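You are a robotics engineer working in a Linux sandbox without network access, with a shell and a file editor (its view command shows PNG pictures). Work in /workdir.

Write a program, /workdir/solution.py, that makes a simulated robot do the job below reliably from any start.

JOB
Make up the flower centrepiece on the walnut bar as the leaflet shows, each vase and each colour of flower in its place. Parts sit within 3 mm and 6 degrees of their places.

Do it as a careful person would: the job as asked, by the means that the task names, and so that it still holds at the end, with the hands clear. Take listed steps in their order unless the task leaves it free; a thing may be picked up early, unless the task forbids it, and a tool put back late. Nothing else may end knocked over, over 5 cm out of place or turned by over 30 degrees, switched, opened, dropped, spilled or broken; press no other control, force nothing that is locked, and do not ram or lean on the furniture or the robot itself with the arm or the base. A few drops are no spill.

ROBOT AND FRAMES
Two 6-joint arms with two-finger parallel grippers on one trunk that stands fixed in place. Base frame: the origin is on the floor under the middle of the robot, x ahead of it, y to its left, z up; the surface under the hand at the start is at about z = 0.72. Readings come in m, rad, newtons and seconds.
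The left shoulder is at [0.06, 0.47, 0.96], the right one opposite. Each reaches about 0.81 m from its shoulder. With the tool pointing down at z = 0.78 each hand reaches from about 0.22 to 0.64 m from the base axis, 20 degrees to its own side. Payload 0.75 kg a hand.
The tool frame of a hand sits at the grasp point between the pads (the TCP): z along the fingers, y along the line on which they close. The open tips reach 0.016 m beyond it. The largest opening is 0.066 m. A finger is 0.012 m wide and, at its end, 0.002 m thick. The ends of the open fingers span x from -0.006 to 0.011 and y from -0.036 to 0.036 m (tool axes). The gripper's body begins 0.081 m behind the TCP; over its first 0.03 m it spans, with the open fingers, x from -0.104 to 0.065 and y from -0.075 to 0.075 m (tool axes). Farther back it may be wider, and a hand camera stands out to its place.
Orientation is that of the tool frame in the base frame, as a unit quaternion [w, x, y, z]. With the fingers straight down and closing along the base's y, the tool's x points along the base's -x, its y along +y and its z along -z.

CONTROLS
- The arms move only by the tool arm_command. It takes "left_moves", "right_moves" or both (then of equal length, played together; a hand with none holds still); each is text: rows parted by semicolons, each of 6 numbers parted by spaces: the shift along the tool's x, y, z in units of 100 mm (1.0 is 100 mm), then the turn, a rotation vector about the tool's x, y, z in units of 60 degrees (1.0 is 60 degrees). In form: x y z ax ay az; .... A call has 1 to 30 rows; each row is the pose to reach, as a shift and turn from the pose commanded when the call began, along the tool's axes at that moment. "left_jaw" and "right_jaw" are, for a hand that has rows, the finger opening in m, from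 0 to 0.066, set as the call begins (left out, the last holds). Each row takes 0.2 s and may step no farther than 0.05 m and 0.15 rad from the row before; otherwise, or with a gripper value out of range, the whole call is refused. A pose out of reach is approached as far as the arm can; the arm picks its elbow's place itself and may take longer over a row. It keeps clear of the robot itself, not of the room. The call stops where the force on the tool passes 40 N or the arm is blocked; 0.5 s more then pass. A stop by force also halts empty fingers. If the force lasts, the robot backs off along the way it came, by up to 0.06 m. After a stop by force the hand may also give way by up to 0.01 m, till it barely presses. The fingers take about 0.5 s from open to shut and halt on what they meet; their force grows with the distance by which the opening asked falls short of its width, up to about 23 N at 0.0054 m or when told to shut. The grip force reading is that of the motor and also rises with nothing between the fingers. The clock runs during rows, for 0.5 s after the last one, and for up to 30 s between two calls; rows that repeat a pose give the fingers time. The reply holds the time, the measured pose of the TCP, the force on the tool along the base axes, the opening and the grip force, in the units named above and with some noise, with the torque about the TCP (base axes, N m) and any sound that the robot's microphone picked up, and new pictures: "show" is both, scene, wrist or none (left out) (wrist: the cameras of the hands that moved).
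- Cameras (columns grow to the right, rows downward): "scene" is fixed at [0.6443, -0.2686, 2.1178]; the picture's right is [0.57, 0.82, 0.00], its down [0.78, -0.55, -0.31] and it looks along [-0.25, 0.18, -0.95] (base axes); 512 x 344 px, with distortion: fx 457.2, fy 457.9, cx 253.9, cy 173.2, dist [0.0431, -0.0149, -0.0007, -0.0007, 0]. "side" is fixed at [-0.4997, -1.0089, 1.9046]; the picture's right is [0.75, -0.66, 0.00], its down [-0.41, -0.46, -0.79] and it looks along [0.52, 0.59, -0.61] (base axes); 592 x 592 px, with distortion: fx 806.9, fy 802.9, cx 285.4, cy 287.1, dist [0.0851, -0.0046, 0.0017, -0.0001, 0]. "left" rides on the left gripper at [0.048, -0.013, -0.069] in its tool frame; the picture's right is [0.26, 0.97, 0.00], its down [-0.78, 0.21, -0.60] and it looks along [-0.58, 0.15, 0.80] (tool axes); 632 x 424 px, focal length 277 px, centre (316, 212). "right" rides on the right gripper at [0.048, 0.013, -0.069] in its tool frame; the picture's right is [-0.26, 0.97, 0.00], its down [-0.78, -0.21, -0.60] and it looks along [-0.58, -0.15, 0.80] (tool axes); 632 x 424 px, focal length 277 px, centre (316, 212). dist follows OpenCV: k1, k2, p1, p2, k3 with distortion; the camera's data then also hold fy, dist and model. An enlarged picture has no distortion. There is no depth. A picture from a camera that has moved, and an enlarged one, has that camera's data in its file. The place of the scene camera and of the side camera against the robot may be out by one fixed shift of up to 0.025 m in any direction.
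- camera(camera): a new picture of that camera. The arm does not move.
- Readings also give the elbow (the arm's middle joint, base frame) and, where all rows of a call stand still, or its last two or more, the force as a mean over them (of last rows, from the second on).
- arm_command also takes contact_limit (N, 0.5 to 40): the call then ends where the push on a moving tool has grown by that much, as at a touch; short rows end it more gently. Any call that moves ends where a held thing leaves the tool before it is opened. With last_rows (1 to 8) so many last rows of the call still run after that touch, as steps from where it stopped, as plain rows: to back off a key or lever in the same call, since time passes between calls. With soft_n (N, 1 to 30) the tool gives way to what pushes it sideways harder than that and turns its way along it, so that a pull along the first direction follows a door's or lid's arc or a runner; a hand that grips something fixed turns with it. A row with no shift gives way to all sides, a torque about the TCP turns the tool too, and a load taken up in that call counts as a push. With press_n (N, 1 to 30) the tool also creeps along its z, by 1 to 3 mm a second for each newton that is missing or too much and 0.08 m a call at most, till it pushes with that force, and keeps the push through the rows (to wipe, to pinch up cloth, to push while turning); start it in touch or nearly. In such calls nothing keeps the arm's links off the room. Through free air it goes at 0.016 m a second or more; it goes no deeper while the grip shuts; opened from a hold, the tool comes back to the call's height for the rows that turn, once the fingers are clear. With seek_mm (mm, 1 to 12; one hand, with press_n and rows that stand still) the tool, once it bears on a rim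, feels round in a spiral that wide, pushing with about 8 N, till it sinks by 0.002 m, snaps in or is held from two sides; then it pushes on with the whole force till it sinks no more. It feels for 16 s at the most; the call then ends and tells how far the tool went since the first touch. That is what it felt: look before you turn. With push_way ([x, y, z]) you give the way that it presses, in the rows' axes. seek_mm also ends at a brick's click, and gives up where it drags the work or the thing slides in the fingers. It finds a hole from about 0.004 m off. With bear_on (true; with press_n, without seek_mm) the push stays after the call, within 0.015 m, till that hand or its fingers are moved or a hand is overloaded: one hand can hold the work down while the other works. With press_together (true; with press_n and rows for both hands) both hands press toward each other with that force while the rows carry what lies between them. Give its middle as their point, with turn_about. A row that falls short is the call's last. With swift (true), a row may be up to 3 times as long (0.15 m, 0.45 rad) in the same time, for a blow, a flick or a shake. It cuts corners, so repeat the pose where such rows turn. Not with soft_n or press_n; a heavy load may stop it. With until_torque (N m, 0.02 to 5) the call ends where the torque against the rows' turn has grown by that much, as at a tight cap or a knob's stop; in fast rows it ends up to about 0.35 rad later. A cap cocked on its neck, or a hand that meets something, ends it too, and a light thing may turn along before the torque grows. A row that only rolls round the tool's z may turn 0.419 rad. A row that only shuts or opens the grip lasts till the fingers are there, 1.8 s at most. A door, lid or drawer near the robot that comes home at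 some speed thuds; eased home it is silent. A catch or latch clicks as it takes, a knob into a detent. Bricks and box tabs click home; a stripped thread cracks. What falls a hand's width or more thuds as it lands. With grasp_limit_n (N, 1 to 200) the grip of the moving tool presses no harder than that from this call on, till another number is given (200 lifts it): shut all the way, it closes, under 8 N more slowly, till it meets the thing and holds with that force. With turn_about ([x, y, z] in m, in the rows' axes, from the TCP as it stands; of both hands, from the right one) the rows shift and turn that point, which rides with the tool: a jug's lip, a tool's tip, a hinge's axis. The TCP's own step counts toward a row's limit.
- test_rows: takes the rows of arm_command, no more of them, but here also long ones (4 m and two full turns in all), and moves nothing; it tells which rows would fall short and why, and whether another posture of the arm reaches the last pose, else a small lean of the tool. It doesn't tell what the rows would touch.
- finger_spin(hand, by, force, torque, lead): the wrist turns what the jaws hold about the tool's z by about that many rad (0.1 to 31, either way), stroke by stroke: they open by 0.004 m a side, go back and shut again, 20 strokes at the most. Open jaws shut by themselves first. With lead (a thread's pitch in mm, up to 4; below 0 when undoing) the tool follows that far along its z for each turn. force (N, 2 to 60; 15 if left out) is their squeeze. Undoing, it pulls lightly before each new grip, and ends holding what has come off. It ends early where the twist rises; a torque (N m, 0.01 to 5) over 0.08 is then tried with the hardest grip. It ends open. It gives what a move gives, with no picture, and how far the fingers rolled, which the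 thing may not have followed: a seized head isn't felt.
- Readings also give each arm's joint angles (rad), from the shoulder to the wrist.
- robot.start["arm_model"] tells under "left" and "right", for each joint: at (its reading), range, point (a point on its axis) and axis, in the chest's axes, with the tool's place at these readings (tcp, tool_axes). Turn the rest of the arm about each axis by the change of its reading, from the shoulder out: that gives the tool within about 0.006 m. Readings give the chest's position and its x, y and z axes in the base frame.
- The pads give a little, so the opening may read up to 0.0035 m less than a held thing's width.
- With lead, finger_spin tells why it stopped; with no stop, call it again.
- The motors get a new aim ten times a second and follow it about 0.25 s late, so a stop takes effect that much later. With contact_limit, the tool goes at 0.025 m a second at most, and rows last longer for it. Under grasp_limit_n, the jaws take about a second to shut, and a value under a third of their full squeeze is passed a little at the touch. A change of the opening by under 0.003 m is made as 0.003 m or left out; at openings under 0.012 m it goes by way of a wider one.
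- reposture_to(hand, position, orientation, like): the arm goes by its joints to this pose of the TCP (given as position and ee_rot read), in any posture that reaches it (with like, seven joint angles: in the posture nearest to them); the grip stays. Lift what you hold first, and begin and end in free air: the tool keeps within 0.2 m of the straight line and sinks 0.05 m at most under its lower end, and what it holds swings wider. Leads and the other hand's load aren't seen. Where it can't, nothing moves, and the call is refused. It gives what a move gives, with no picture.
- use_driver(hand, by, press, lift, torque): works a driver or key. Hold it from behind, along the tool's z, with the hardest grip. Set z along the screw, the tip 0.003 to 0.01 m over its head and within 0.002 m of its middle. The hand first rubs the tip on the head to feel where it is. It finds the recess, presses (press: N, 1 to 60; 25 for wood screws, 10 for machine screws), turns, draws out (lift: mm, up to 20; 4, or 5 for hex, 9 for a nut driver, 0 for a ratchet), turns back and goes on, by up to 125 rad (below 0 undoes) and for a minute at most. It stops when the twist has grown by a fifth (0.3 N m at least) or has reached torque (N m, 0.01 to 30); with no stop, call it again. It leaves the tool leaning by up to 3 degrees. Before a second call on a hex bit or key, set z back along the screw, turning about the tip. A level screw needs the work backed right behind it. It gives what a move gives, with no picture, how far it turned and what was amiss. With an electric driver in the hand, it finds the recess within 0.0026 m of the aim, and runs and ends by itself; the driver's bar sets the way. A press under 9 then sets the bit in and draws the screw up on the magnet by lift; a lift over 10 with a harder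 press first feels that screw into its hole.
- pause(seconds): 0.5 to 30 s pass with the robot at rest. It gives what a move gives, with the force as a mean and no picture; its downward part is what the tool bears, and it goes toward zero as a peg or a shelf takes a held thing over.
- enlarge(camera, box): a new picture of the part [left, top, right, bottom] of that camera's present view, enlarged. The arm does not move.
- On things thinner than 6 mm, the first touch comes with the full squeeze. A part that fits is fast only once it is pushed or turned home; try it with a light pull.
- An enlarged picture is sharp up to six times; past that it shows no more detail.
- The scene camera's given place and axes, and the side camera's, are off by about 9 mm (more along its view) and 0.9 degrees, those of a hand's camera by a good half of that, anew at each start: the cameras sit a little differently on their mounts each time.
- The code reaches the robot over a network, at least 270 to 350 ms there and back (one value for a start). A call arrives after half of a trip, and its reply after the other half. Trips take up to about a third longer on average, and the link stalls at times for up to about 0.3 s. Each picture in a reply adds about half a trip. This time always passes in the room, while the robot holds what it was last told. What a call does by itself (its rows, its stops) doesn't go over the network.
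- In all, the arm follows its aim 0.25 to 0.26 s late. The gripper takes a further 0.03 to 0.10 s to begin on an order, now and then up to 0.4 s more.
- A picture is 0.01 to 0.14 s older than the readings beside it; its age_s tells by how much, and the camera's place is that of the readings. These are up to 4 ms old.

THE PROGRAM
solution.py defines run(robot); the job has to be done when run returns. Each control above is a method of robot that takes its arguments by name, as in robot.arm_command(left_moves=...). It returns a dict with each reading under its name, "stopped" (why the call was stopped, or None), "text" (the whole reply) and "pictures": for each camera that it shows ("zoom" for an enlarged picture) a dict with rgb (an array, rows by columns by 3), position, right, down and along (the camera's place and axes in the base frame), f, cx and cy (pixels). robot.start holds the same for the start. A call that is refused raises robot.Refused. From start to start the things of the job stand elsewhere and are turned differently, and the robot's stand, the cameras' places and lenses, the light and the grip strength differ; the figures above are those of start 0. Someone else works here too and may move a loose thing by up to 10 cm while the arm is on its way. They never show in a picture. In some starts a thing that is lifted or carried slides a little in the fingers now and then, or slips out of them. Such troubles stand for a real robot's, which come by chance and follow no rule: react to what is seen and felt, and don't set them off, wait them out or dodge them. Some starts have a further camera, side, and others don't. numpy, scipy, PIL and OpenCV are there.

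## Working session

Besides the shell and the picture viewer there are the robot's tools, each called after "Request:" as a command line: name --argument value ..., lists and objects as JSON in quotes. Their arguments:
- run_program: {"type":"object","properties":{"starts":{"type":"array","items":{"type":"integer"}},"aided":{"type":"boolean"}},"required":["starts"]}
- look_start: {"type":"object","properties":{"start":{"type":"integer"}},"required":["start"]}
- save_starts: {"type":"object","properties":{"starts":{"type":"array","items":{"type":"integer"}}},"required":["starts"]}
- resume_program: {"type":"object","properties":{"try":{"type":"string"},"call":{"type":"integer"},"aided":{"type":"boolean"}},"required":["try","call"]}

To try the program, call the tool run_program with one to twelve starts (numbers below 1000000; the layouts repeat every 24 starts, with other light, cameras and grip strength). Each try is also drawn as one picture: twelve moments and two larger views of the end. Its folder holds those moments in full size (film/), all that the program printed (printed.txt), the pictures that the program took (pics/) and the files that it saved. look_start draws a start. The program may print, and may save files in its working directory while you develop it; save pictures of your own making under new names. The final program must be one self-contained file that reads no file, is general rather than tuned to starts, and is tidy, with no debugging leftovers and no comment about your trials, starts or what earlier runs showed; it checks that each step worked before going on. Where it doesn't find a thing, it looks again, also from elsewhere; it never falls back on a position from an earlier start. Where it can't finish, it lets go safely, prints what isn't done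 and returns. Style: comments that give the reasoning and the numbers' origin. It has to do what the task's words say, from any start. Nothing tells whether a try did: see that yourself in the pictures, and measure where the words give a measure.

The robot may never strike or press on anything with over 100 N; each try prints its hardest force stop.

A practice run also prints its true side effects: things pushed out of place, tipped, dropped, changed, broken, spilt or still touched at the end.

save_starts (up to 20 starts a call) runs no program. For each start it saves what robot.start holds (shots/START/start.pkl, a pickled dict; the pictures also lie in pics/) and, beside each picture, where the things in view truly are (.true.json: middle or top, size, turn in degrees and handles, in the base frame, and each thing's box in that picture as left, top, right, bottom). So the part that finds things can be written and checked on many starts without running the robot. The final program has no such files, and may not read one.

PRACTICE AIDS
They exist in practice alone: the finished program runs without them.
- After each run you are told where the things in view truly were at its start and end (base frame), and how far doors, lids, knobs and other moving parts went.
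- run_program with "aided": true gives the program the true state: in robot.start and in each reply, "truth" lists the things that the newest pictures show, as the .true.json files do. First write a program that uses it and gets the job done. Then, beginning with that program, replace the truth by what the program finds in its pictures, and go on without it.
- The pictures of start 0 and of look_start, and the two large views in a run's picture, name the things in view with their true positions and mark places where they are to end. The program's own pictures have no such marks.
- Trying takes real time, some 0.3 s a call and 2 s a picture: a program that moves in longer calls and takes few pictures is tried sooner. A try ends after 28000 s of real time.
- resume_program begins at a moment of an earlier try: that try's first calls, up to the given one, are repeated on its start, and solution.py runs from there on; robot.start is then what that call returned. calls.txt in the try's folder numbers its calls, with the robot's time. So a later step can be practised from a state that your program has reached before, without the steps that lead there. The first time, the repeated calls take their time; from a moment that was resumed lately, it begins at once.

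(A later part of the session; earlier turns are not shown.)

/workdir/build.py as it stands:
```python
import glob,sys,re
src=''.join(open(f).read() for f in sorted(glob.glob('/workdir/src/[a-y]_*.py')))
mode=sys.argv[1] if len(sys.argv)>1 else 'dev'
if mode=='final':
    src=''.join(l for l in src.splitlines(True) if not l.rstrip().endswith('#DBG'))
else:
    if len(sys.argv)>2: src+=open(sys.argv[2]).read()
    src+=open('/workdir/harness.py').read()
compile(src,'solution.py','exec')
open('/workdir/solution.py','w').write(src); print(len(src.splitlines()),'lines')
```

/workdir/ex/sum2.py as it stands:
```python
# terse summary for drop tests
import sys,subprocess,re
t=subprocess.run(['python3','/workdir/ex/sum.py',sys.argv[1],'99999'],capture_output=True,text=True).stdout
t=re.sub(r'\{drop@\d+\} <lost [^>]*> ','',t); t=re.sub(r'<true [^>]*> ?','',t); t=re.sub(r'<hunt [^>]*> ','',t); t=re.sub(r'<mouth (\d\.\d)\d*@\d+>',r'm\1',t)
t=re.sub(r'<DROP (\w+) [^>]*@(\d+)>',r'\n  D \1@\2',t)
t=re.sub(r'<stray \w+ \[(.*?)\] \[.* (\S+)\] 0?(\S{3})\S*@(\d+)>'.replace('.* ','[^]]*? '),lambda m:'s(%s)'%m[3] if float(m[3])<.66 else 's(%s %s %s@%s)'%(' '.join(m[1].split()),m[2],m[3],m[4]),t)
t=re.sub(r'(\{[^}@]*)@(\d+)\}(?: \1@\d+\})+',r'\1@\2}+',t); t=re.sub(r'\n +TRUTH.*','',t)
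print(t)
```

```bash
cd /workdir && python3 ex/sum2.py 039 | head -120
```

```text
start152 R@102 ta3 R@147 sh0x2@180 > sh4 
  D red@275 {drop @276} <lost flower [ 0.55  -0.284  0.802] 0.0000@276> s(0.61 -0.29 0.733 0.15 .96@294) fl3 2.9d H 
  D yellow@379 {drop @380} <lost flower [0.516 0.096 0.821] 0.0000@380> s(0.457 -0.017 0.799 -1. .94@399) H fl0 4.3d 
  D white@471 {drop @472} <lost flower [ 0.412 -0.244  0.789] 0.0000@472> s(0.656 -0.384 0.789 -1. .96@489) H fl4 2.4d <inspect@552> 
start153 R@107 ta3 sh0 > sh4 
  D red@267 {drop @268} <lost flower [ 0.49  -0.353  0.831] 0.0000@268> fl3 8.1d (-0.2 3.9 0.3 -2 -7.9 0.9@327) R@327 <reseat 3 ('left', 0.126, 50) -16.0000@327> 8.2d (0.5 4.2 0.2 -2 -8 1@336) fl3 3.0d H 
  D yellow@405 {drop @406} <lost flower [0.55  0.159 0.818] 0.0000@406> s(0.625 -0.035 0.761 -0.35 .93@424) H fl0 4.0d 
  D white@498 {drop @499} <lost flower [ 0.487 -0.296  0.799] 0.0000@499> s(0.577 -0.284 0.894 -0.59 .71@516) R@532 fl4 2.6d <inspect@553> 
start154 ta3 R@145 sh0 > sh4 
  D red@264 {drop @265} <lost flower [ 0.564 -0.333  0.779] 0.0000@265> s(0.668 -0.512 0.732 0.15 1.0@282) R@299 fl3 2.5d H 
  D yellow@369 {drop @370} <lost flower [0.389 0.02  0.8  ] 0.0000@370> s(0.519 0.031 0.817 -1. .91@390) {right arm cannot follow the line @398} H fl0 2.2d 
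  D white@514 {drop @515} <lost flower [ 0.491 -0.344  0.802] 0.0000@515> s(0.543 -0.277 0.786 -1. .95@533) {row 1 steps farther than a row can; nothing moved @540}+ <shut True 0.9398 [ 1.3 -0.3  1.8]@579> R@579 <shut True 0.9556 [ 1.7 -0.   1.7]@585> H <shut True 0.9385 [ 1.7 -0.3  1.6]@590> fl4 2.4d <inspect@633> 
start155 ta3 sh0x2@167 > sh4 
  D red@260 {drop @261} <lost flower [ 0.473 -0.299  0.796] 0.0000@261> s(0.625 -0.574 0.734 0.16 .93@277) fl3 2.3d H 
  D yellow@358 {drop @359} <lost flower [0.386 0.031 0.806] 0.0000@359> s(.57) s(0.369 -0.032 0.732 0.16 .91@385) H fl0 4.8d 
  D white@468 {drop @469} <lost flower [ 0.308 -0.28   0.794] 0.0000@469> s(0.351 -0.231 0.788] [ 0. -0.01 -1. ] 0.9110@486> {row 24 steps farther than a row can; nothing moved @493} {row 1 steps farther than a row can; nothing moved @505} R@528 R@534 R@540 <put aside flower [0.349 0. 0.768] [-0.07 0.98 -0.16]@540> {no way to bring a flower to socket 5 @544} <stray flower [0.344 0.006 0.731 0.15 .95@561) H fl4 3.4d <inspect@620> 
start156 ta3 sh0 > R@206 sh4 
  D red@246 {drop @247} <lost flower [ 0.439 -0.29   0.797] 0.0000@247> s(0.289 -0.26 0.793 0.99 .67@265) s(.53) s(.52) s(0.452 -0.633 0.787 -0.86 .71@302) fl3 3.6d H 
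  D yellow@381 {drop @382} <lost flower [0.435 0.039 0.813] 0.0000@382> s(.58) s(0.31 -0.409 0.734 0.15 .68@473) s(.48) 
  D white@490 {drop @491} <lost flower [ 0.416 -0.15   0.801] 0.0000@491> s(0.576 -0.205 0.787 -1. .96@509) H fl4 2.5d <inspect@568> 

start157 ta3 sh0 > sh4 
  D red@252 {drop @253} <lost flower [ 0.318 -0.379  0.915] 0.0000@253> s(.33) fl3 4.7d s(0.514 -0.319 0.767 0.12 .73@330) H 
  D yellow@365 {drop @366} <lost flower [0.384 0.004 0.861] 0.0000@366> s(0.425 0.046 0.763 0.15 .77@386) s(0.42 0.04 0.759 0.18 .86@390) {fingers did not close on the flower @402}+ {flower is not where it was @427} s(.51) s(.46) s(0.398 0.053 0.747 0.33 .76@456) s(0.415 0.029 0.763 0.18 .68@464) {flower is not where it was @471} s(.47) s(.52) s(.51) s(0.408 0.056 0.747 0.28 .70@505) {fingers did not close on the flower @521} {flower is not where it was @529} s(0.433 0.071 0.759 0.15 .96@545) {flower is not where it was @548} s(0.481 0.06 0.799 -1. .82@565) fl0 4.3d 
  D white@622 {drop @623} <lost flower [ 0.409 -0.229  0.803] 0.0000@623> s(0.488 -0.136 0.817 -1. .92@641) {row 1 steps farther than a row can; nothing moved @649} H fl4 8.4d (-2.3 2.6 -0.1 6 -5.9 0.9@717) R@717 <reseat 4 ('right', 0.126, 62) 24.0000@717> 7.9d (-1.3 2.8 0.1 5.2 -6 0.9@723) fl4 3.4d <inspect@736> 

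start158 {left arm stopped: stopped in row 4 (left hand): the held t@92} <lost tall [0.437 0.265 0.803] 0.0000@92> {left arm stopped: stopped in row 5 (left hand): the held t@112} <lost tall [0.435 0.266 0.803] 0.0000@112> ta3 sh0 > sh4 
  D red@290 {drop @291} <lost flower [ 0.447 -0.292  0.796] 0.0000@291> s(.53) s(.03) s(0.671 -0.513 0.731 0.15 .92@321) H fl3 8.7d (-1.4 -4.4 0.1 1.1 8.6 0.9@377) R@377 <reseat 3 ('right', 0.126, 30) 4.0000@377> 8.5d (-1 -4.2 0.2 1.2 8.4 1@385) fl3 3.9d H 
  D yellow@455 {drop @456} <lost flower [ 0.374 -0.004  0.796] 0.0000@456> s(.40) s(0.317 0.296 0.732 0.16 .89@480) fl0 5.9d (-0.5 -0.3 0.4 5.1 -3 1@516) 
  D white@535 {drop @536} <lost flower [ 0.477 -0.295  0.804] 0.0000@536> s(.58) s(0.566 -0.09 0.73 0.15 .91@566) fl4 5.5d <inspect@634> 

start159 ta3 sh0 > R@221 sh4 
  D red@262 {drop @263} <lost flower [ 0.589 -0.288  0.803] 0.0000@263> s(0.239 -0.347 0.783] [ 0.01 -0.03 1. ] 0.4690@281> <stray flower [ 0.607 -0.335 0.769 0.11 .75@287) {flower is not where it was @290}+ s(0.604 -0.32 0.802 0.87 .88@315) {flower is not where it was @318} s(0.773 -0.468 0.736 0.16 .98@334) R@350 fl3 1.7d H 
  D yellow@416 {drop @417} <lost flower [0.392 0.003 0.853] 0.0000@417> s(0.501 -0.028 0.794 -0.43 .80@437) H fl0 3.9d {flower is not where it was @502} s(.51) s(.53) <stray flower [ 0.611 -0.333  0.764] [0.02 1.   0.1 ] 0.5495@529> 
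  D white@542 {drop @543} <lost flower [ 0.495 -0.082  0.813] 0.0000@543> <stray flower [ 0.612 -0.073  0.787] [ 0.02 -0.   -1.  ] 0.9322@561> H fl4 3.1d <inspect@618> 

start160 ta3 sh0 > sh4 
  D red@250 {drop @251} <lost flower [ 0.502 -0.246  0.792] 0.0000@251> s(0.616 -0.367 0.787 -1. .93@270) {row 1 steps farther than a row can; nothing moved @277} {right arm cannot follow the line @291} {row 1 steps farther than a row can; nothing moved @304} H fl3 2.4d H 
  D yellow@424 {drop @425} <lost flower [0.374 0.009 0.798] 0.0000@425> s(.53) s(0.433 0.028 0.766 -0.02 .95@454) H fl0 3.9d 
  D white@527 {drop @528} <lost flower [ 0.328 -0.297  0.776] 0.0000@528> fl4 3.3d <inspect@572> 
start161 ta3 sh0 > sh4 
  D red@270 {drop @271} <lost flower [ 0.564 -0.304  0.809] 0.0000@271> s(.57) s(0.687 -0.577 0.734 0.11 .95@291) fl3 2.3d H 
  D yellow@369 {drop @370} <lost flower [0.365 0.161 0.809] 0.0000@370> s(0.342 0.11 0.732 0.14 .93@388) R@408 fl0 2.8d 
  D white@453 {drop @454} <lost flower [ 0.414 -0.274  0.772] 0.0000@454> <stray flower [ 0.399 -0.339  0.835] [-0.01  0.   -1.  ] 0.9227@471> H R@516 H fl4 4.1d <inspect@564> 
```

```bash
cd /workdir && diff -r src src_034; python3 build.py final && python3 ex/lint.py; wc -l solution.py
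```

```text
diff -r src/h_plan.py src_034/h_plan.py
101d100
<         self.wedged = False  # whether a stem has slid so far in that the fingertips have shut before it
diff -r src/j_skills.py src_034/j_skills.py
7,8c7
< EMPTY = 0.0005  # fingers that read less than this have nothing between their tips, not even a stem
< WEDGE = np.array([FINGER_MIDDLE, 0, -0.008])  # but shut fingers gape behind, and here they still hold one
---
> EMPTY = 0.0005  # fingers that read less than this have nothing between them, not even a stem
245,249d243
<         expected, (tcp, axes), shut = arm.carried().foot, arm.pose(), arm.width < EMPTY
<         if shut:
<             if not arm.grasp.by_stem:
<                 raise Setback("the %s is no longer in the fingers" % arm.held.kind)
<             arm.grasp.foot, arm.grasp.pads = arm.grasp.foot + WEDGE - arm.grasp.pads, WEDGE
250a245,246
>         if arm.width < EMPTY:
>             raise Setback("the %s is no longer in the fingers" % part.kind)
264a261
>             tcp, axes = arm.pose()
273,275c270
<         arm.grasp.wedged = shut and seen.share > 0.6 and seen.part.distance(tcp + axes @ WEDGE) < 0.012
<         if shut: note("NB shut", arm.grasp.wedged, seen.share, (1000 * (seen.part.foot + arm.grasp.height * seen.part.axis - tcp) @ axes).round(1))  #DBG
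<         if seen.share < 0.5 or shut and not arm.grasp.wedged:
---
>         if seen.share < 0.5:
277c272
<         slid = norm(seen.part.foot - expected) > 0.004 or angle_between(seen.part.axis, part.axis) > 0.09
---
>         slid = norm(seen.part.foot - part.foot) > 0.004 or angle_between(seen.part.axis, part.axis) > 0.09
diff -r src/k_job.py src_034/k_job.py
296,297c296
<         passed.  Upright and low is best, and just before the bar: the table ends about 0.22 before
<         its middle, and what slips there falls on the floor."""
---
>         passed.  Upright and low is best, if both arms can."""
299,301c298,299
<         for before, z, *axis in grid([0.06, 0.11, 0.16, 0.22], [0.865, 0.925], *[[-1, 0, 1]] * 3):
<             axis = unit(np.array(axis))
<             spot = part.at([self.bar.top[0] - before, 0, z] - part.height / 2 * axis, axis)
---
>         for middle, axis in itertools.product(grid([0.36, 0.44, 0.29], [0], [0.865, 0.925]), grid(*[[-1, 0, 1]] * 3)):
>             spot = part.at(middle - part.height / 2 * unit(axis), unit(axis))
305c303
<                 spots.append((room + 0.1 * axis[2] + 0.2 * (axis[2] == 1) - 0.3 * z - 2 * abs(before - 0.11), spot))
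---
>                 spots.append((room + 0.1 * spot.axis[2] - 0.3 * middle[2], spot))
426c424
<             if arm.held and arm.width < EMPTY and not arm.grasp.wedged:
---
>             if arm.held and arm.width < EMPTY:
2690 lines
unused local ranking row 1617
unused local ranking row 1619
undefined set()
no docstring: []
long []
blank runs []
2690 solution.py
```

```bash
cd /workdir && ls; ls -d */039* 2>/dev/null | head; grep -n "def " src/*.py | sed -n 1,260p | cut -c1-140
```

```text
build.py
dev.py
ex
final_034.py
harness.py
mont.py
ov.pkl
pics
runs
shots
solution.py
src
src_025
src_027
src_028
src_029
src_030
src_031
src_032
src_033
src_034
src_038
start0
stats.py
v
runs/039_start152
runs/039_start153
runs/039_start154
runs/039_start155
runs/039_start156
runs/039_start157
runs/039_start158
runs/039_start159
runs/039_start160
runs/039_start161
src/a_head.py:42:def unit(v):
src/a_head.py:46:def norm(v):
src/a_head.py:50:def turn(axis, angle):
src/a_head.py:62:def from_rotvec(v):
src/a_head.py:66:def to_rotvec(m):
src/a_head.py:70:def frame_about(axis):
src/a_head.py:78:def angle_between(a, b):
src/a_head.py:82:def tool_axes(heading, pitch):
src/a_head.py:87:def bearing_of(v):
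src/a_head.py:91:def grid(*axes):
src/a_head.py:96:def ring(count):
src/a_head.py:102:def sphere(count):
src/b_arm.py:23:def links(q):
src/b_arm.py:33:def reach_to(wrist):
src/b_arm.py:42:def levers(q):
src/b_arm.py:56:    def __init__(self, robot, side):
src/b_arm.py:73:    def read(self, reply):
src/b_arm.py:87:    def shoulder(self):
src/b_arm.py:91:    def q(self):
src/b_arm.py:94:    def pose(self, q=None):
src/b_arm.py:98:    def lowest_tip(self):
src/b_arm.py:102:    def hold(self, part):
src/b_arm.py:107:    def carried(self):
src/b_arm.py:113:    def solve(self, tcp, axes):
src/b_arm.py:121:    def room(self, q):
src/b_arm.py:126:    def settle_at(self, q):
src/b_arm.py:136:    def send(self, aims, jaw=None, **options):
src/b_arm.py:164:    def give(self, q):
src/b_arm.py:170:    def follow(self, path, free=True, **options):
src/b_arm.py:192:    def line(self, tcp, axes, step):
src/b_arm.py:204:    def way_back(self, distance):
src/b_arm.py:212:    def glide(self, tcp, axes, step=0.008, **options):
src/b_arm.py:215:    def shifted(self, point, shifts, joints=(1, 1, 1)):
src/b_arm.py:224:    def home_in(self, tcp, axes, within=0.001, point=np.zeros(3), tries=10):
src/b_arm.py:240:    def look(self, point=None, size=None):
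src/b_arm.py:252:    def set_jaw(self, width, **options):
src/b_arm.py:257:    def swing(start, goal, count=24):
src/b_arm.py:270:    def raised(self, q, height):
src/b_arm.py:279:    def parked(self):
src/c_view.py:12:def firm(spread):
src/c_view.py:22:    def __init__(self, picture, arm=None):
src/c_view.py:38:    def placed(self, calibration):
src/c_view.py:43:    def at(self, eye, axes):
src/c_view.py:48:    def by_green(self):
src/c_view.py:55:    def nudged(self, x):
src/c_view.py:58:    def project(self, points):
src/c_view.py:67:    def inside(self, pixels, border=3):
src/c_view.py:70:    def scale(self, point):
src/c_view.py:74:    def box_around(self, point, size):
src/c_view.py:81:    def plan(self, xs, ys, z, image=None):
src/c_view.py:87:def sample(image, pixels):
src/c_view.py:100:    def __init__(self, pieces):
src/c_view.py:105:    def in_picture(self, view):
src/c_view.py:112:def find_edges(view, pixels, across, step, reach):
src/c_view.py:135:    def __init__(self, model, unknowns, hidden=None):
src/c_view.py:139:    def match(self, x, reach):
src/c_view.py:151:    def misses(self, x):
src/c_view.py:155:    def agreement(self, x):
src/c_view.py:160:def fit(sights, prior, reaches, start=0.0):
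src/c_view.py:188:def fit_near_or_far(sights, prior):
src/c_view.py:202:def edge_directions(view, blur=1.0):
src/c_view.py:213:def edge_scores(view, directions, outline, keep, shifts, toll=0.0):
src/d_things.py:14:def box_distance(points, middle, axes, half):
src/d_things.py:22:    def __init__(self, x, y, yaw, filled=()):
src/d_things.py:29:    def moved(self, x):
src/d_things.py:32:    def socket(self, index):
src/d_things.py:35:    def over_sockets(self):
src/d_things.py:38:    def outline(self, eye):
src/d_things.py:57:    def distance(self, points):
src/d_things.py:60:    def probes(self, gap):
src/d_things.py:67:def lightness(view, blur):
src/d_things.py:71:def spot_bar(view, filled=()):
src/d_things.py:94:def first_aim(view, bar, hidden):
src/e_parts.py:19:def missing(parts):
src/e_parts.py:25:def cylinder_distance(points, foot, axis, radius, low, high):
src/e_parts.py:35:    def __init__(self, kind, foot, axis=UP, colour=None):
src/e_parts.py:46:    def top(self):
src/e_parts.py:50:    def middle(self):
src/e_parts.py:53:    def way_out(self):
src/e_parts.py:57:    def at(self, foot, axis):
src/e_parts.py:62:    def flipped(self):
src/e_parts.py:65:    def tipped(self, angles, height):
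src/e_parts.py:70:    def moved(self, x):
src/e_parts.py:74:    def distance(self, points):
src/e_parts.py:81:    def outline(self, eye):
src/e_parts.py:101:    def flower_ends(self, toward, side, away, rise):
src/e_parts.py:126:    def rims(self, toward, side, away, rise):
src/e_parts.py:148:    def __init__(self, middle, axes, half):
src/e_parts.py:151:    def distance(self, points):
src/e_parts.py:154:    def corners(self):
src/e_parts.py:165:def finger_section(back):
src/e_parts.py:173:    def __init__(self, tcp, axes, width, margin=0.0, boxes=HAND_BOXES):
src/e_parts.py:176:    def distance(self, points):
src/e_parts.py:188:def hand_points(width):
src/e_parts.py:202:def nearest(solids, points):
src/e_parts.py:206:def shadow(eye, solids, margin=0.002):
src/e_parts.py:208:    def hidden(points):
src/e_parts.py:218:def finger_mask(view, margin):
src/f_calib.py:9:def camera_ahead(arm, q):
src/f_calib.py:15:def calibration_postures(arm, bar, count):
src/f_calib.py:45:    def __init__(self, arms, bar):
src/f_calib.py:50:    def bar(self):
src/f_calib.py:53:    def add(self, view, hidden=None):
src/f_calib.py:73:    def adjust(self, reaches):
src/f_calib.py:79:    def settle(self):
src/f_calib.py:88:    def from_above(self):
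src/g_survey.py:5:def workplace(bar, step):
src/g_survey.py:13:    def __init__(self, robot):
src/g_survey.py:17:    def look(self, point=None, size=None):
src/g_survey.py:24:    def calibrate(self, bar):
src/g_survey.py:38:    def overview(self, bar, around=None):
src/g_survey.py:70:def colours(view, local=True):
src/g_survey.py:86:def is_green(image):
src/g_survey.py:90:def round_things(view, xs, ys, z, radii):
src/g_survey.py:106:def colour_round(view, image, centre, radii, percentile=50):
src/g_survey.py:111:def on_level(view, point, z):
src/g_survey.py:116:def spot_parts(view, bar, block, leaflet, known, missed=()):
src/g_survey.py:159:def on_open_table(points, bar, leaflet, margin):
src/g_survey.py:169:def coloured_like(view, kind, colour):
src/g_survey.py:181:def colour_shares(views, part):
src/g_survey.py:192:def turned_up(view, before, bar):
src/g_survey.py:200:def spot_strays(view, patches, part, bar, things):
src/g_survey.py:222:def spot_block(view, bar):
src/g_survey.py:237:def spot_leaflet(view, bar):
src/h_plan.py:43:    def __init__(self, start, end):
src/h_plan.py:46:    def distance(self, points):
src/h_plan.py:51:def arm_solids(arm, q=None, width=None):
src/h_plan.py:59:def part_points(part):
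src/h_plan.py:68:def clearance(arm, postures, width, solids, load=None, floor=TABLE):
src/h_plan.py:93:    def __init__(self, arm, kind, height, thickness, beyond, pitch):
src/h_plan.py:106:    def pose(self, foot, heading, axis=UP):
src/h_plan.py:112:    def solids(self, part, heading):
src/h_plan.py:118:    def room(self, part):
src/h_plan.py:122:    def merits(self, part, width, solids, lean=0.0, facing=None):
src/h_plan.py:154:def best_heading(merits):
src/h_plan.py:158:def grasps_for(arms, kind, fallen=False):
src/i_table.py:9:def better(*measurements):
src/i_table.py:16:    def __init__(self, robot):
src/i_table.py:27:    def other(self, arm):
src/i_table.py:30:    def things(self, *without):
src/i_table.py:38:    def seat(self, kind, index):
src/i_table.py:49:    def set_bar(self, bar):
src/i_table.py:56:    def park(self, *arms):
src/i_table.py:63:    def way(self, arm, goal, width):
src/i_table.py:88:    def travel(self, arm, goal, jaw=None):
src/i_table.py:102:    def watch(self, arm, targets, bearing, slope, coming=()):
src/i_table.py:135:    def hidden_from(self, view, thing):
src/i_table.py:143:    def ranking(self, views, groups, shifts, possible=None, coarse=0.0):
src/i_table.py:162:    def search(self, *how):
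src/i_table.py:165:    def search_tips(self, views, part, height, most, shifts, possible=None):
src/i_table.py:172:    def bar_models(self, parts):
src/i_table.py:180:    def align(self, views, socket, but):
src/i_table.py:202:    def measure(self, part, views, spread, reaches=NEAR):
src/j_skills.py:15:def around(part):
src/j_skills.py:21:def level_shifts(most):
src/j_skills.py:26:def openness(view, part):
src/j_skills.py:39:    def find_in_vase(self, views, part):
src/j_skills.py:43:        def possible(flower, shifts):
src/j_skills.py:48:    def slide_along(self, seen, views, spread):
src/j_skills.py:62:    def locate(self, part, views, group):
src/j_skills.py:84:    def find_stray(self, part, above, point):
src/j_skills.py:95:    def right_way_round(self, part, views):
src/j_skills.py:97:        def awkward(way):
src/j_skills.py:115:    def resting_poses(self, part, above, point):
src/j_skills.py:128:    def level_poses(part, above, point):
src/j_skills.py:137:    def has_room(self, part):
src/j_skills.py:146:    def likely_poses(self, part, above, point, views, step):
src/j_skills.py:164:    def fit_stray(self, part, above, point, views):
src/j_skills.py:187:    def take(self, part, grasp, heading):
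src/j_skills.py:212:    def come_near(self, part, grasp, heading):
src/j_skills.py:216:    def close_on(self, part, grasp, heading):
src/j_skills.py:233:    def back_off(arm, opening):
src/j_skills.py:237:    def both_views(self, arm, part):
src/j_skills.py:241:    def check_grip(self, arm, socket=None, more=()):
src/j_skills.py:256:        def tipped(start):  # the pads may have tipped it, a flower's narrow head by much
src/j_skills.py:282:    def stand_by(self, grasp, goal, heading):
src/j_skills.py:288:    def bring_over(self, arm, goal, heading, axis=UP):
src/j_skills.py:296:    def let_go(self, arm):
src/j_skills.py:306:    def set_down(arm, level):
src/j_skills.py:311:    def stand_down(self, arm, goal, heading):
src/j_skills.py:322:    def insert(self, arm, goal, heading, lean):
src/j_skills.py:335:        def mouth():
src/j_skills.py:338:        def state(tag):  #DBG
src/j_skills.py:373:    def ease_back(arm, mouth):
src/j_skills.py:384:    def plant(self, arm, goal, heading):
src/j_skills.py:395:    def reseat(self, part, grasp, heading):
src/j_skills.py:407:    def poise(self, arm, goal, heading):
src/j_skills.py:414:        def bottom():
src/j_skills.py:417:        def state(tag):  #DBG
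src/j_skills.py:441:    def draw_out(arm, level):
src/j_skills.py:448:    def judge(self, part, views, most_tilt):
src/j_skills.py:474:    def inspect(self, parts, most_tilt):
src/j_skills.py:500:    def hand_over(self, giver, spot, heading, grasp):
src/k_job.py:17:def best_of(*plans):
src/k_job.py:24:    def __init__(self, robot):
src/k_job.py:37:    def first_sight(self):
src/k_job.py:49:    def prepare(self):
src/k_job.py:73:    def holder(self):
src/k_job.py:76:    def find_bar(self):
src/k_job.py:99:    def survey(self):
src/k_job.py:122:    def upright_in(self, view, known):
src/k_job.py:125:    def hunt(self, part, overview):
src/k_job.py:164:    def sweep(self):
src/k_job.py:171:    def draw_bar_near(self):
src/k_job.py:218:    def options(self, part, grasps, leaving, *without):
src/k_job.py:241:    def worth(self, grasp, planting):
src/k_job.py:245:    def grasps(self, part):
src/k_job.py:250:    def in_place(self, part):
src/k_job.py:261:    def pair_up(self, parts, leavings):
src/k_job.py:270:    def free_spots(self, part):
src/k_job.py:282:    def by_table(self, parts, leavings):
src/k_job.py:294:    def meeting(self, part, giving, taking):
src/k_job.py:316:    def by_hand(self, parts, leavings):
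src/k_job.py:332:    def plan_for(self, parts, goal):
src/k_job.py:351:    def advance(self, kind, colour, index):
src/k_job.py:391:    def clear_away(self, wanted):
src/k_job.py:401:    def hand_off(self, arm, goal):
src/k_job.py:417:    def to_do(self):
src/k_job.py:423:    def recover(self):
src/k_job.py:433:    def persist(self, action, done):
src/k_job.py:457:    def fill(self, step):
src/k_job.py:470:    def review(self, most_tilt):
src/k_job.py:476:    def work(self):
src/k_job.py:490:    def leave(self):
src/k_job.py:499:    def put_aside(self, arm):
src/k_job.py:532:def run(robot):
```

```bash
cd /workdir && cat src/b_arm.py; grep -n "steps farther" -B6 runs/039_start154/printed.txt | cut -c1-220 | head -40
```

```text
# ---------------------------------------------------------------------------------- the arms

# Link lengths as robot.start["arm_model"] gives them; the upper arm is cranked by 0.05955.
UPPER, CRANK = np.hypot(0.3, 0.05955), np.arctan2(0.05955, 0.3)
FOREARM, HAND = 0.3, 0.19974
# The joint ranges used: inside the arm's own, and away from the two singular postures
# (elbow stretched at CRANK, wrist straight at 0), where the controller would swing.
JOINT_LOW = np.array([-2.0, -1.5, 0.42, -2.9, 0.18, -2.9])
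JOINT_HIGH = np.array([2.0, 1.17, 2.95, 2.9, 2.08, 2.9])
# No joint is ever aimed beyond these, which lie just inside the ranges of the arm's model.
JOINT_ENDS = np.array([[-3.03, -1.8, 0.25, -3.03, -1.8, -3.03], [3.03, 1.21, 3.09, 3.03, 2.18, 3.03]])
# A soft joint comes to rest off its aim: it sags under the weight beyond it, and friction holds it
# anywhere within a band.  Fitted to the readings, each as a fixed part and a part per metre of lever.
SAG = np.array([[0, 0.0006, 0.0041, 0, 0, 0], [0, 0.0347, 0.016, 0.1035, 0.0735, 0]])
HALF_BAND = np.array([[0.0049, 0.0026, 0, 0.0027, 0.0016, 0.0059], [0, 0.0193, 0.026, 0, 0.0317, 0]])
JAW_MAX = 0.066
# Spread expected of: six joint zeros, the shoulder's place, the camera's place and its aim.
CALIBRATION_SPREAD = np.array([0.012] * 3 + [0.05] * 3 + [0.004] * 3 + [0.006] * 3 + [0.01] * 3)


def links(q):
    """Elbow, wrist and TCP (from the shoulder) and the tool's axes, for one or many postures."""
    waist = turn(2, q[..., 0])
    elbow = (waist @ turn(1, q[..., 1] + CRANK))[..., 2] * UPPER
    forearm = waist @ turn(1, q[..., 1] + q[..., 2])
    wrist = elbow + forearm[..., 2] * FOREARM
    axes = forearm @ turn(2, q[..., 3]) @ turn(1, q[..., 4]) @ turn(2, q[..., 5])
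    return elbow, wrist, wrist + axes[..., 2] * HAND, axes


def reach_to(wrist):
    """The first three joints that put the wrist there, elbow up; stretched if it is too far."""
    out = np.hypot(wrist[..., 0], wrist[..., 1])
    cos = np.clip((np.sum(wrist ** 2, -1) - UPPER ** 2 - FOREARM ** 2) / (2 * UPPER * FOREARM), -1, 1)
    bend = np.arccos(cos)
    lean = np.arctan2(out, wrist[..., 2]) - np.arctan2(FOREARM * np.sin(bend), UPPER + FOREARM * cos)
    return np.stack([bearing_of(wrist), lean - CRANK, bend + CRANK], -1)


def levers(q):
    """The lever that the weight has on each joint in one posture."""
    elbow, wrist, tcp, _ = links(q)
    hand = 0.45 * wrist + 0.55 * tcp
    out = turn(2, q[0])[:, 0]
    rolled = turn(2, q[0]) @ turn(1, q[1] + q[2]) @ turn(2, q[3])
    twist = np.cross(UP, hand - wrist) @ rolled
    return np.array([0, (elbow + wrist + hand) @ out / 2, (hand + 0.6 * wrist - 1.6 * elbow) @ out / 1.3,
                     twist[2], twist[1], 0])


class Arm:
    """One arm.  Poses and postures here are true ones: the readings plus the calibration."""

    def __init__(self, robot, side):
        self.robot, self.side = robot, side
        model = robot.start["arm_model"][side]
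        self.mount = np.add(robot.start["chest position"], model["point"][1])
        self.out = 1 if side == "left" else -1  # the sign of y on this arm's side
        self.mirror = np.array([-self.out, 1, 1, -self.out, 1, -self.out], float)
        self.calibration = np.zeros(15)
        self.held = None  # the part in the fingers
        self.grasp = None  # how it lies there
        self.read(robot.start)
        self.jaw = JAW_MAX
        self.aim = self.joints.copy()  # the joint readings last commanded
        self.aim_known = False
        self.lead = np.zeros(6)  # where the aim lies in each joint's band: -1 to 1
        self.trim = np.zeros((6, 2))  # what has been learned of each joint's sag and band
        self.doubt = np.tile(np.diag([0.004, 0.002]) ** 2, (6, 1, 1))  # and its covariance

    def read(self, reply):
        """Take in the readings.  The joint angles are coarse, so the pose reading refines them."""
        w, x, y, z = reply[self.side + "_ee_rot"]
        axes = Rotation.from_quat([x, y, z, w]).as_matrix()
        q = np.array(reply[self.side + "_joint angles"])[[0, 1, 3, 4, 5, 6]] * self.mirror
        _, _, tcp, turned = links(q + np.vstack([np.zeros(6), 1e-5 * np.eye(6)]))
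        # Errors in units of the readings' steadiness: 0.1 mm, 0.7 mrad, and 0.6 mrad a joint.
        error = np.hstack([(tcp + self.mount - reply[self.side + "_position"]) / 1e-4,
                           to_rotvec(turned @ axes.T) / 7e-4])
        slope = (error[1:] - error[0]).T / 1e-5
        self.joints = q - np.linalg.solve(slope.T @ slope + np.eye(6) / 6e-4 ** 2, slope.T @ error[0])
        self.width = reply[self.side + "_grip_width"]

    @property
    def shoulder(self):
        return self.mount + self.calibration[6:9]

    @property
    def q(self):
        return self.joints + self.calibration[:6]

    def pose(self, q=None):
        _, _, tcp, axes = links(self.q if q is None else q)
        return tcp + self.shoulder, axes

    def lowest_tip(self):
        tcp, axes = self.pose()
        return tcp[2] + (hand_points(self.width)[:12] @ axes[2]).min()

    def hold(self, part):
        """Note how the part lies in the fingers."""
        tcp, axes = self.pose()
        self.held, self.grasp.foot, self.grasp.axis = part, (part.foot - tcp) @ axes, part.axis @ axes

    def carried(self):
        """The held part, brought up to date with the hand's pose."""
        tcp, axes = self.pose()
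        self.held.foot, self.held.axis = tcp + axes @ self.grasp.foot, axes @ self.grasp.axis
        return self.held

    def solve(self, tcp, axes):
        """The posture for a pose (or for arrays of poses), with the wrist bent the usual way."""
        first = reach_to(tcp - axes[..., 2] * HAND - self.shoulder)
        m = np.swapaxes(turn(2, first[..., 0]) @ turn(1, first[..., 1] + first[..., 2]), -1, -2) @ axes
        last = [np.arctan2(m[..., 1, 2], m[..., 0, 2]), np.arccos(np.clip(m[..., 2, 2], -1, 1)),
                np.arctan2(m[..., 2, 1], -m[..., 2, 0])]
        return np.concatenate([first, np.stack(last, -1)], -1)

    def room(self, q):
        """How far the posture is inside the ranges used; below zero it is not to be taken."""
        q = q - self.calibration[:6]
        return np.minimum(q - JOINT_LOW, JOINT_HIGH - q).min(-1)

    def settle_at(self, q):
        """Go to a posture by the one absolute command, after which the aim is known exactly."""
        self.aim = q - self.calibration[:6]
        _, _, tcp, axes = links(self.aim)
        x, y, z, w = Rotation.from_matrix(axes).as_quat()
        self.read(self.robot.reposture_to(
            hand=self.side, position=(tcp + self.mount).tolist(), orientation=[w, x, y, z],
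            like=np.insert(self.aim * self.mirror, 2, 0.0).tolist()))
        self.lead, self.aim_known = np.zeros(6), True

    def send(self, aims, jaw=None, **options):
        """Command joint readings, one to a row; steps near a row's 0.05 and 0.15 rad are split."""
        rows = [self.aim]
        for aim in np.clip(aims, *JOINT_ENDS):
            _, _, tcp, axes = links(np.array([rows[-1], aim]))
            count = int(max(norm(tcp[1] - tcp[0]) / 0.042, norm(to_rotvec(axes[0].T @ axes[1])) / 0.125,
                            abs(aim - rows[-1]).max() / 0.2)) + 1
            rows += list(np.linspace(rows[-1], aim, count + 1)[1:])
        if jaw is not None:
            self.jaw = float(np.clip(jaw, 0, JAW_MAX))
            options[self.side + "_jaw"] = self.jaw
        for first in range(1, len(rows), 30):
            _, _, tcp, axes = links(np.array(rows[first - 1:first + 30]))
            moves = np.hstack([(tcp[1:] - tcp[0]) @ axes[0] / 0.1,
                               to_rotvec(axes[0].T @ axes[1:]) / (np.pi / 3)])
            options[self.side + "_moves"] = ";".join(" ".join("%.6f" % v for v in row) for row in moves)
            reply = self.robot.arm_command(**options)
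            self.read(reply)
            self.aim = rows[min(first + 29, len(rows) - 1)]
            if reply["stopped"] or "out of reach" in reply["text"]:
                note("STOP", self.side, reply["text"].splitlines()[-1])  #DBG
                # A stop makes the measured pose the commanded one; a row that fell short leaves
                # the aim where the arm was last able to go.
                self.lead, self.aim_known = np.zeros(6), False
                self.aim = self.joints - (0 if reply["stopped"] else self.give(self.q))
                raise Setback("the %s arm stopped: %s" % (self.side, reply["stopped"] or "out of reach"))
        return reply

    def give(self, q):
        """By how much the readings will differ from the aim in this posture, with the present lead."""
        lever = levers(q)
        band = HALF_BAND[0] + HALF_BAND[1] * abs(lever) + self.trim[:, 1]
        return SAG[0] + SAG[1] * lever + self.trim[:, 0] - self.lead * band

    def follow(self, path, free=True, **options):
        """Follow postures.  A joint that has to move is led by its friction; one that has not is
        aimed at the middle of its band, where nothing shakes it loose."""
        start = last = self.q
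        self.lead, aims = np.zeros(6), []
        for q in path:
            moves = abs(q - last) > 0.0007
            self.lead = np.where(moves, np.sign(q - last), self.lead)
            last = np.where(moves, q, last)
            aims.append(q - self.calibration[:6] - self.give(q))
        reply = self.send(aims, **options)
        self.doubt += np.diag([0.0008, 0.0004]) ** 2 + np.diag([0.008, 0.002]) ** 2 * min(norm(last - start), 1)
        if free:  # nothing was touched, so the miss tells of the joints that moved (a Kalman step)
            seen = np.stack([abs(self.lead), -self.lead], 1)
            spread = np.einsum("jab,jb->ja", self.doubt, seen)
            gain = spread / (np.sum(spread * seen, 1, keepdims=True) + 0.0018 ** 2)
            self.trim += gain * np.clip(self.q - path[-1], -0.02, 0.02)[:, None]
            self.trim = np.clip(self.trim, [-0.04, -0.003], [0.04, 0.004])
            self.trim[0, 0] = 0  # the waist's axis is upright
            self.doubt -= gain[:, :, None] * spread[:, None]
        return reply

    def line(self, tcp, axes, step):
        """Postures along the straight line from the present pose, slowing down at its end."""
        here, turned = self.pose()
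        swing = to_rotvec(turned.T @ axes)
        count = int(max(norm(tcp - here), 0.2 * norm(swing)) / step) + 1
        share = np.r_[np.arange(1, count) / count, 1 - 0.3 / count, 1] if count > 1 else np.ones(1)
        path = self.solve(here + share[:, None] * (tcp - here),
                          turned @ Rotation.from_rotvec(share[:, None] * swing).as_matrix())
        if self.room(path[-1]) < -0.16 or abs(np.diff(np.vstack([self.q, path]), axis=0)).max() > 0.7:
            raise Setback("the %s arm cannot follow the line" % self.side)
        return list(path)

    def way_back(self, distance):
        """Postures from here on that draw the fingers back along their axis, as far as the arm can."""
        tcp, axes = self.pose()
        path = self.solve(tcp - np.outer(np.linspace(0, distance, 9)[1:], axes[:, 2]), np.broadcast_to(axes, (8, 3, 3)))
        path = np.vstack([self.q, path])
        able = (self.room(path[1:]) > -0.2) & (abs(np.diff(path, axis=0)).max(1) < 0.7)
        return path[:1 + np.cumprod(able).sum()]

    def glide(self, tcp, axes, step=0.008, **options):
        return self.follow(self.line(tcp, axes, step), **options)

    def shifted(self, point, shifts, joints=(1, 1, 1)):
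        """Postures that shift a point of the tool (given in its axes) a little, by the chosen ones
        of waist, shoulder and elbow alone.  Every joint moves in small jumps, so the fewer the better."""
        tcp, axes = self.pose(self.q + 1e-4 * np.eye(4, 6, -1))
        places = tcp + axes @ point
        slope = (places[1:] - places[0]).T / 1e-4 * joints
        steps = np.linalg.solve(slope.T @ slope + 0.0005 * np.eye(3), slope.T @ np.transpose(shifts)).T
        return list(self.q + np.pad(steps, ((0, 0), (0, 3))))

    def home_in(self, tcp, axes, within=0.001, point=np.zeros(3), tries=10):
        """Bring a point of the tool to where it lies at this pose; tells whether that worked.

        within is the miss allowed: one number, or three for outward, sideways and upward.
        """
        goal = tcp + axes @ point
        for left in range(tries, -1, -1):
            here, turned = self.pose()
            miss = goal - here - turned @ point
            off = abs(miss @ turn(2, self.q[0])) > within
            aimed = norm(to_rotvec(turned.T @ axes)) < (0.016 if 2 * left > tries else 0.03)
            if left == 0 or aimed and not off.any():
                return not off.any()
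            in_plane = off[0] | off[2]
            self.follow(self.shifted(point, [miss], (off[1], in_plane, in_plane)) if aimed else [self.solve(tcp, axes)])

    def look(self, point=None, size=None):
        """A picture from rest; enlarged to show that much around a point, if one is given."""
        if point is None:
            reply = self.robot.arm_command(**{self.side + "_moves": "0 0 0 0 0 0", "show": "wrist"})
            self.read(reply)
            self.view = View(reply["pictures"][self.side], self)
            return self.view
        self.read(self.robot.pause(seconds=0.5))
        self.view.joints = self.joints
        box = self.view.at(*self.view.placed(self.calibration)).box_around(point, size)
        return View(self.robot.enlarge(camera=self.side, box=box)["pictures"]["zoom"], self)

    def set_jaw(self, width, **options):
        """Open or shut on the spot; four rows cover the fingers' delay and travel."""
        return self.send([self.aim] * 4, jaw=width, **options)

    @staticmethod
    def swing(start, goal, count=24):
        """Postures for a long move, in which the wrist sweeps round the shoulder, short of the
        0.6 at which the elbow is stretched."""
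        share = np.linspace(0, 1, count + 1)[1:]
        share = (share ** 2 * (3 - 2 * share))[:, None]
        path = start + share * (goal - start)
        _, wrist, _, _ = links(np.array([start, goal]))
        ends = np.stack([np.hypot(wrist[:, 0], wrist[:, 1]), wrist[:, 2]], 1)
        out, height = (ends[0] + share * (ends[1] - ends[0])).T
        out = np.minimum(out, np.sqrt(np.maximum(max(0.595, norm(wrist).max()) ** 2 - height ** 2, 0.01)))
        path[:, :3] = reach_to(np.stack([out * np.cos(path[:, 0]), out * np.sin(path[:, 0]), height], 1))
        return path

    def raised(self, q, height):
        """Postures from q straight up to that height of the TCP, drawn in where the reach ends."""
        tcp, axes = self.pose(q)
        lifts = np.linspace(0, max(height - tcp[2], 0), int(max(height - tcp[2], 0) / 0.02) + 2)
        wrist = tcp + lifts[:, None] * UP - axes[:, 2] * HAND - self.shoulder
        most = np.sqrt(max(0.598, norm(wrist[0])) ** 2 - wrist[:, 2] ** 2)
        wrist[:, :2] *= np.minimum(most / norm(wrist[:, :2]), 1)[:, None]
        return self.solve(wrist + axes[:, 2] * HAND + self.shoulder, np.broadcast_to(axes, (len(lifts), 3, 3)))

    def parked(self):
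        """Folded beside the shoulder, out of the scene camera's way and the other arm's."""
        return self.solve(self.mount + [0.17, 0.02 * self.out, 0.14], tool_axes(0.1 * self.out, 0.1))
```

```bash
cd /workdir && for s in 155 157 160; do echo == $s; grep -n "steps farther" -B4 runs/039_start$s/printed.txt | cut -c1-200 | head -24; done; grep -l "steps farther" runs/03*/printed.txt
```

```text
== 155
== 157
== 160
```

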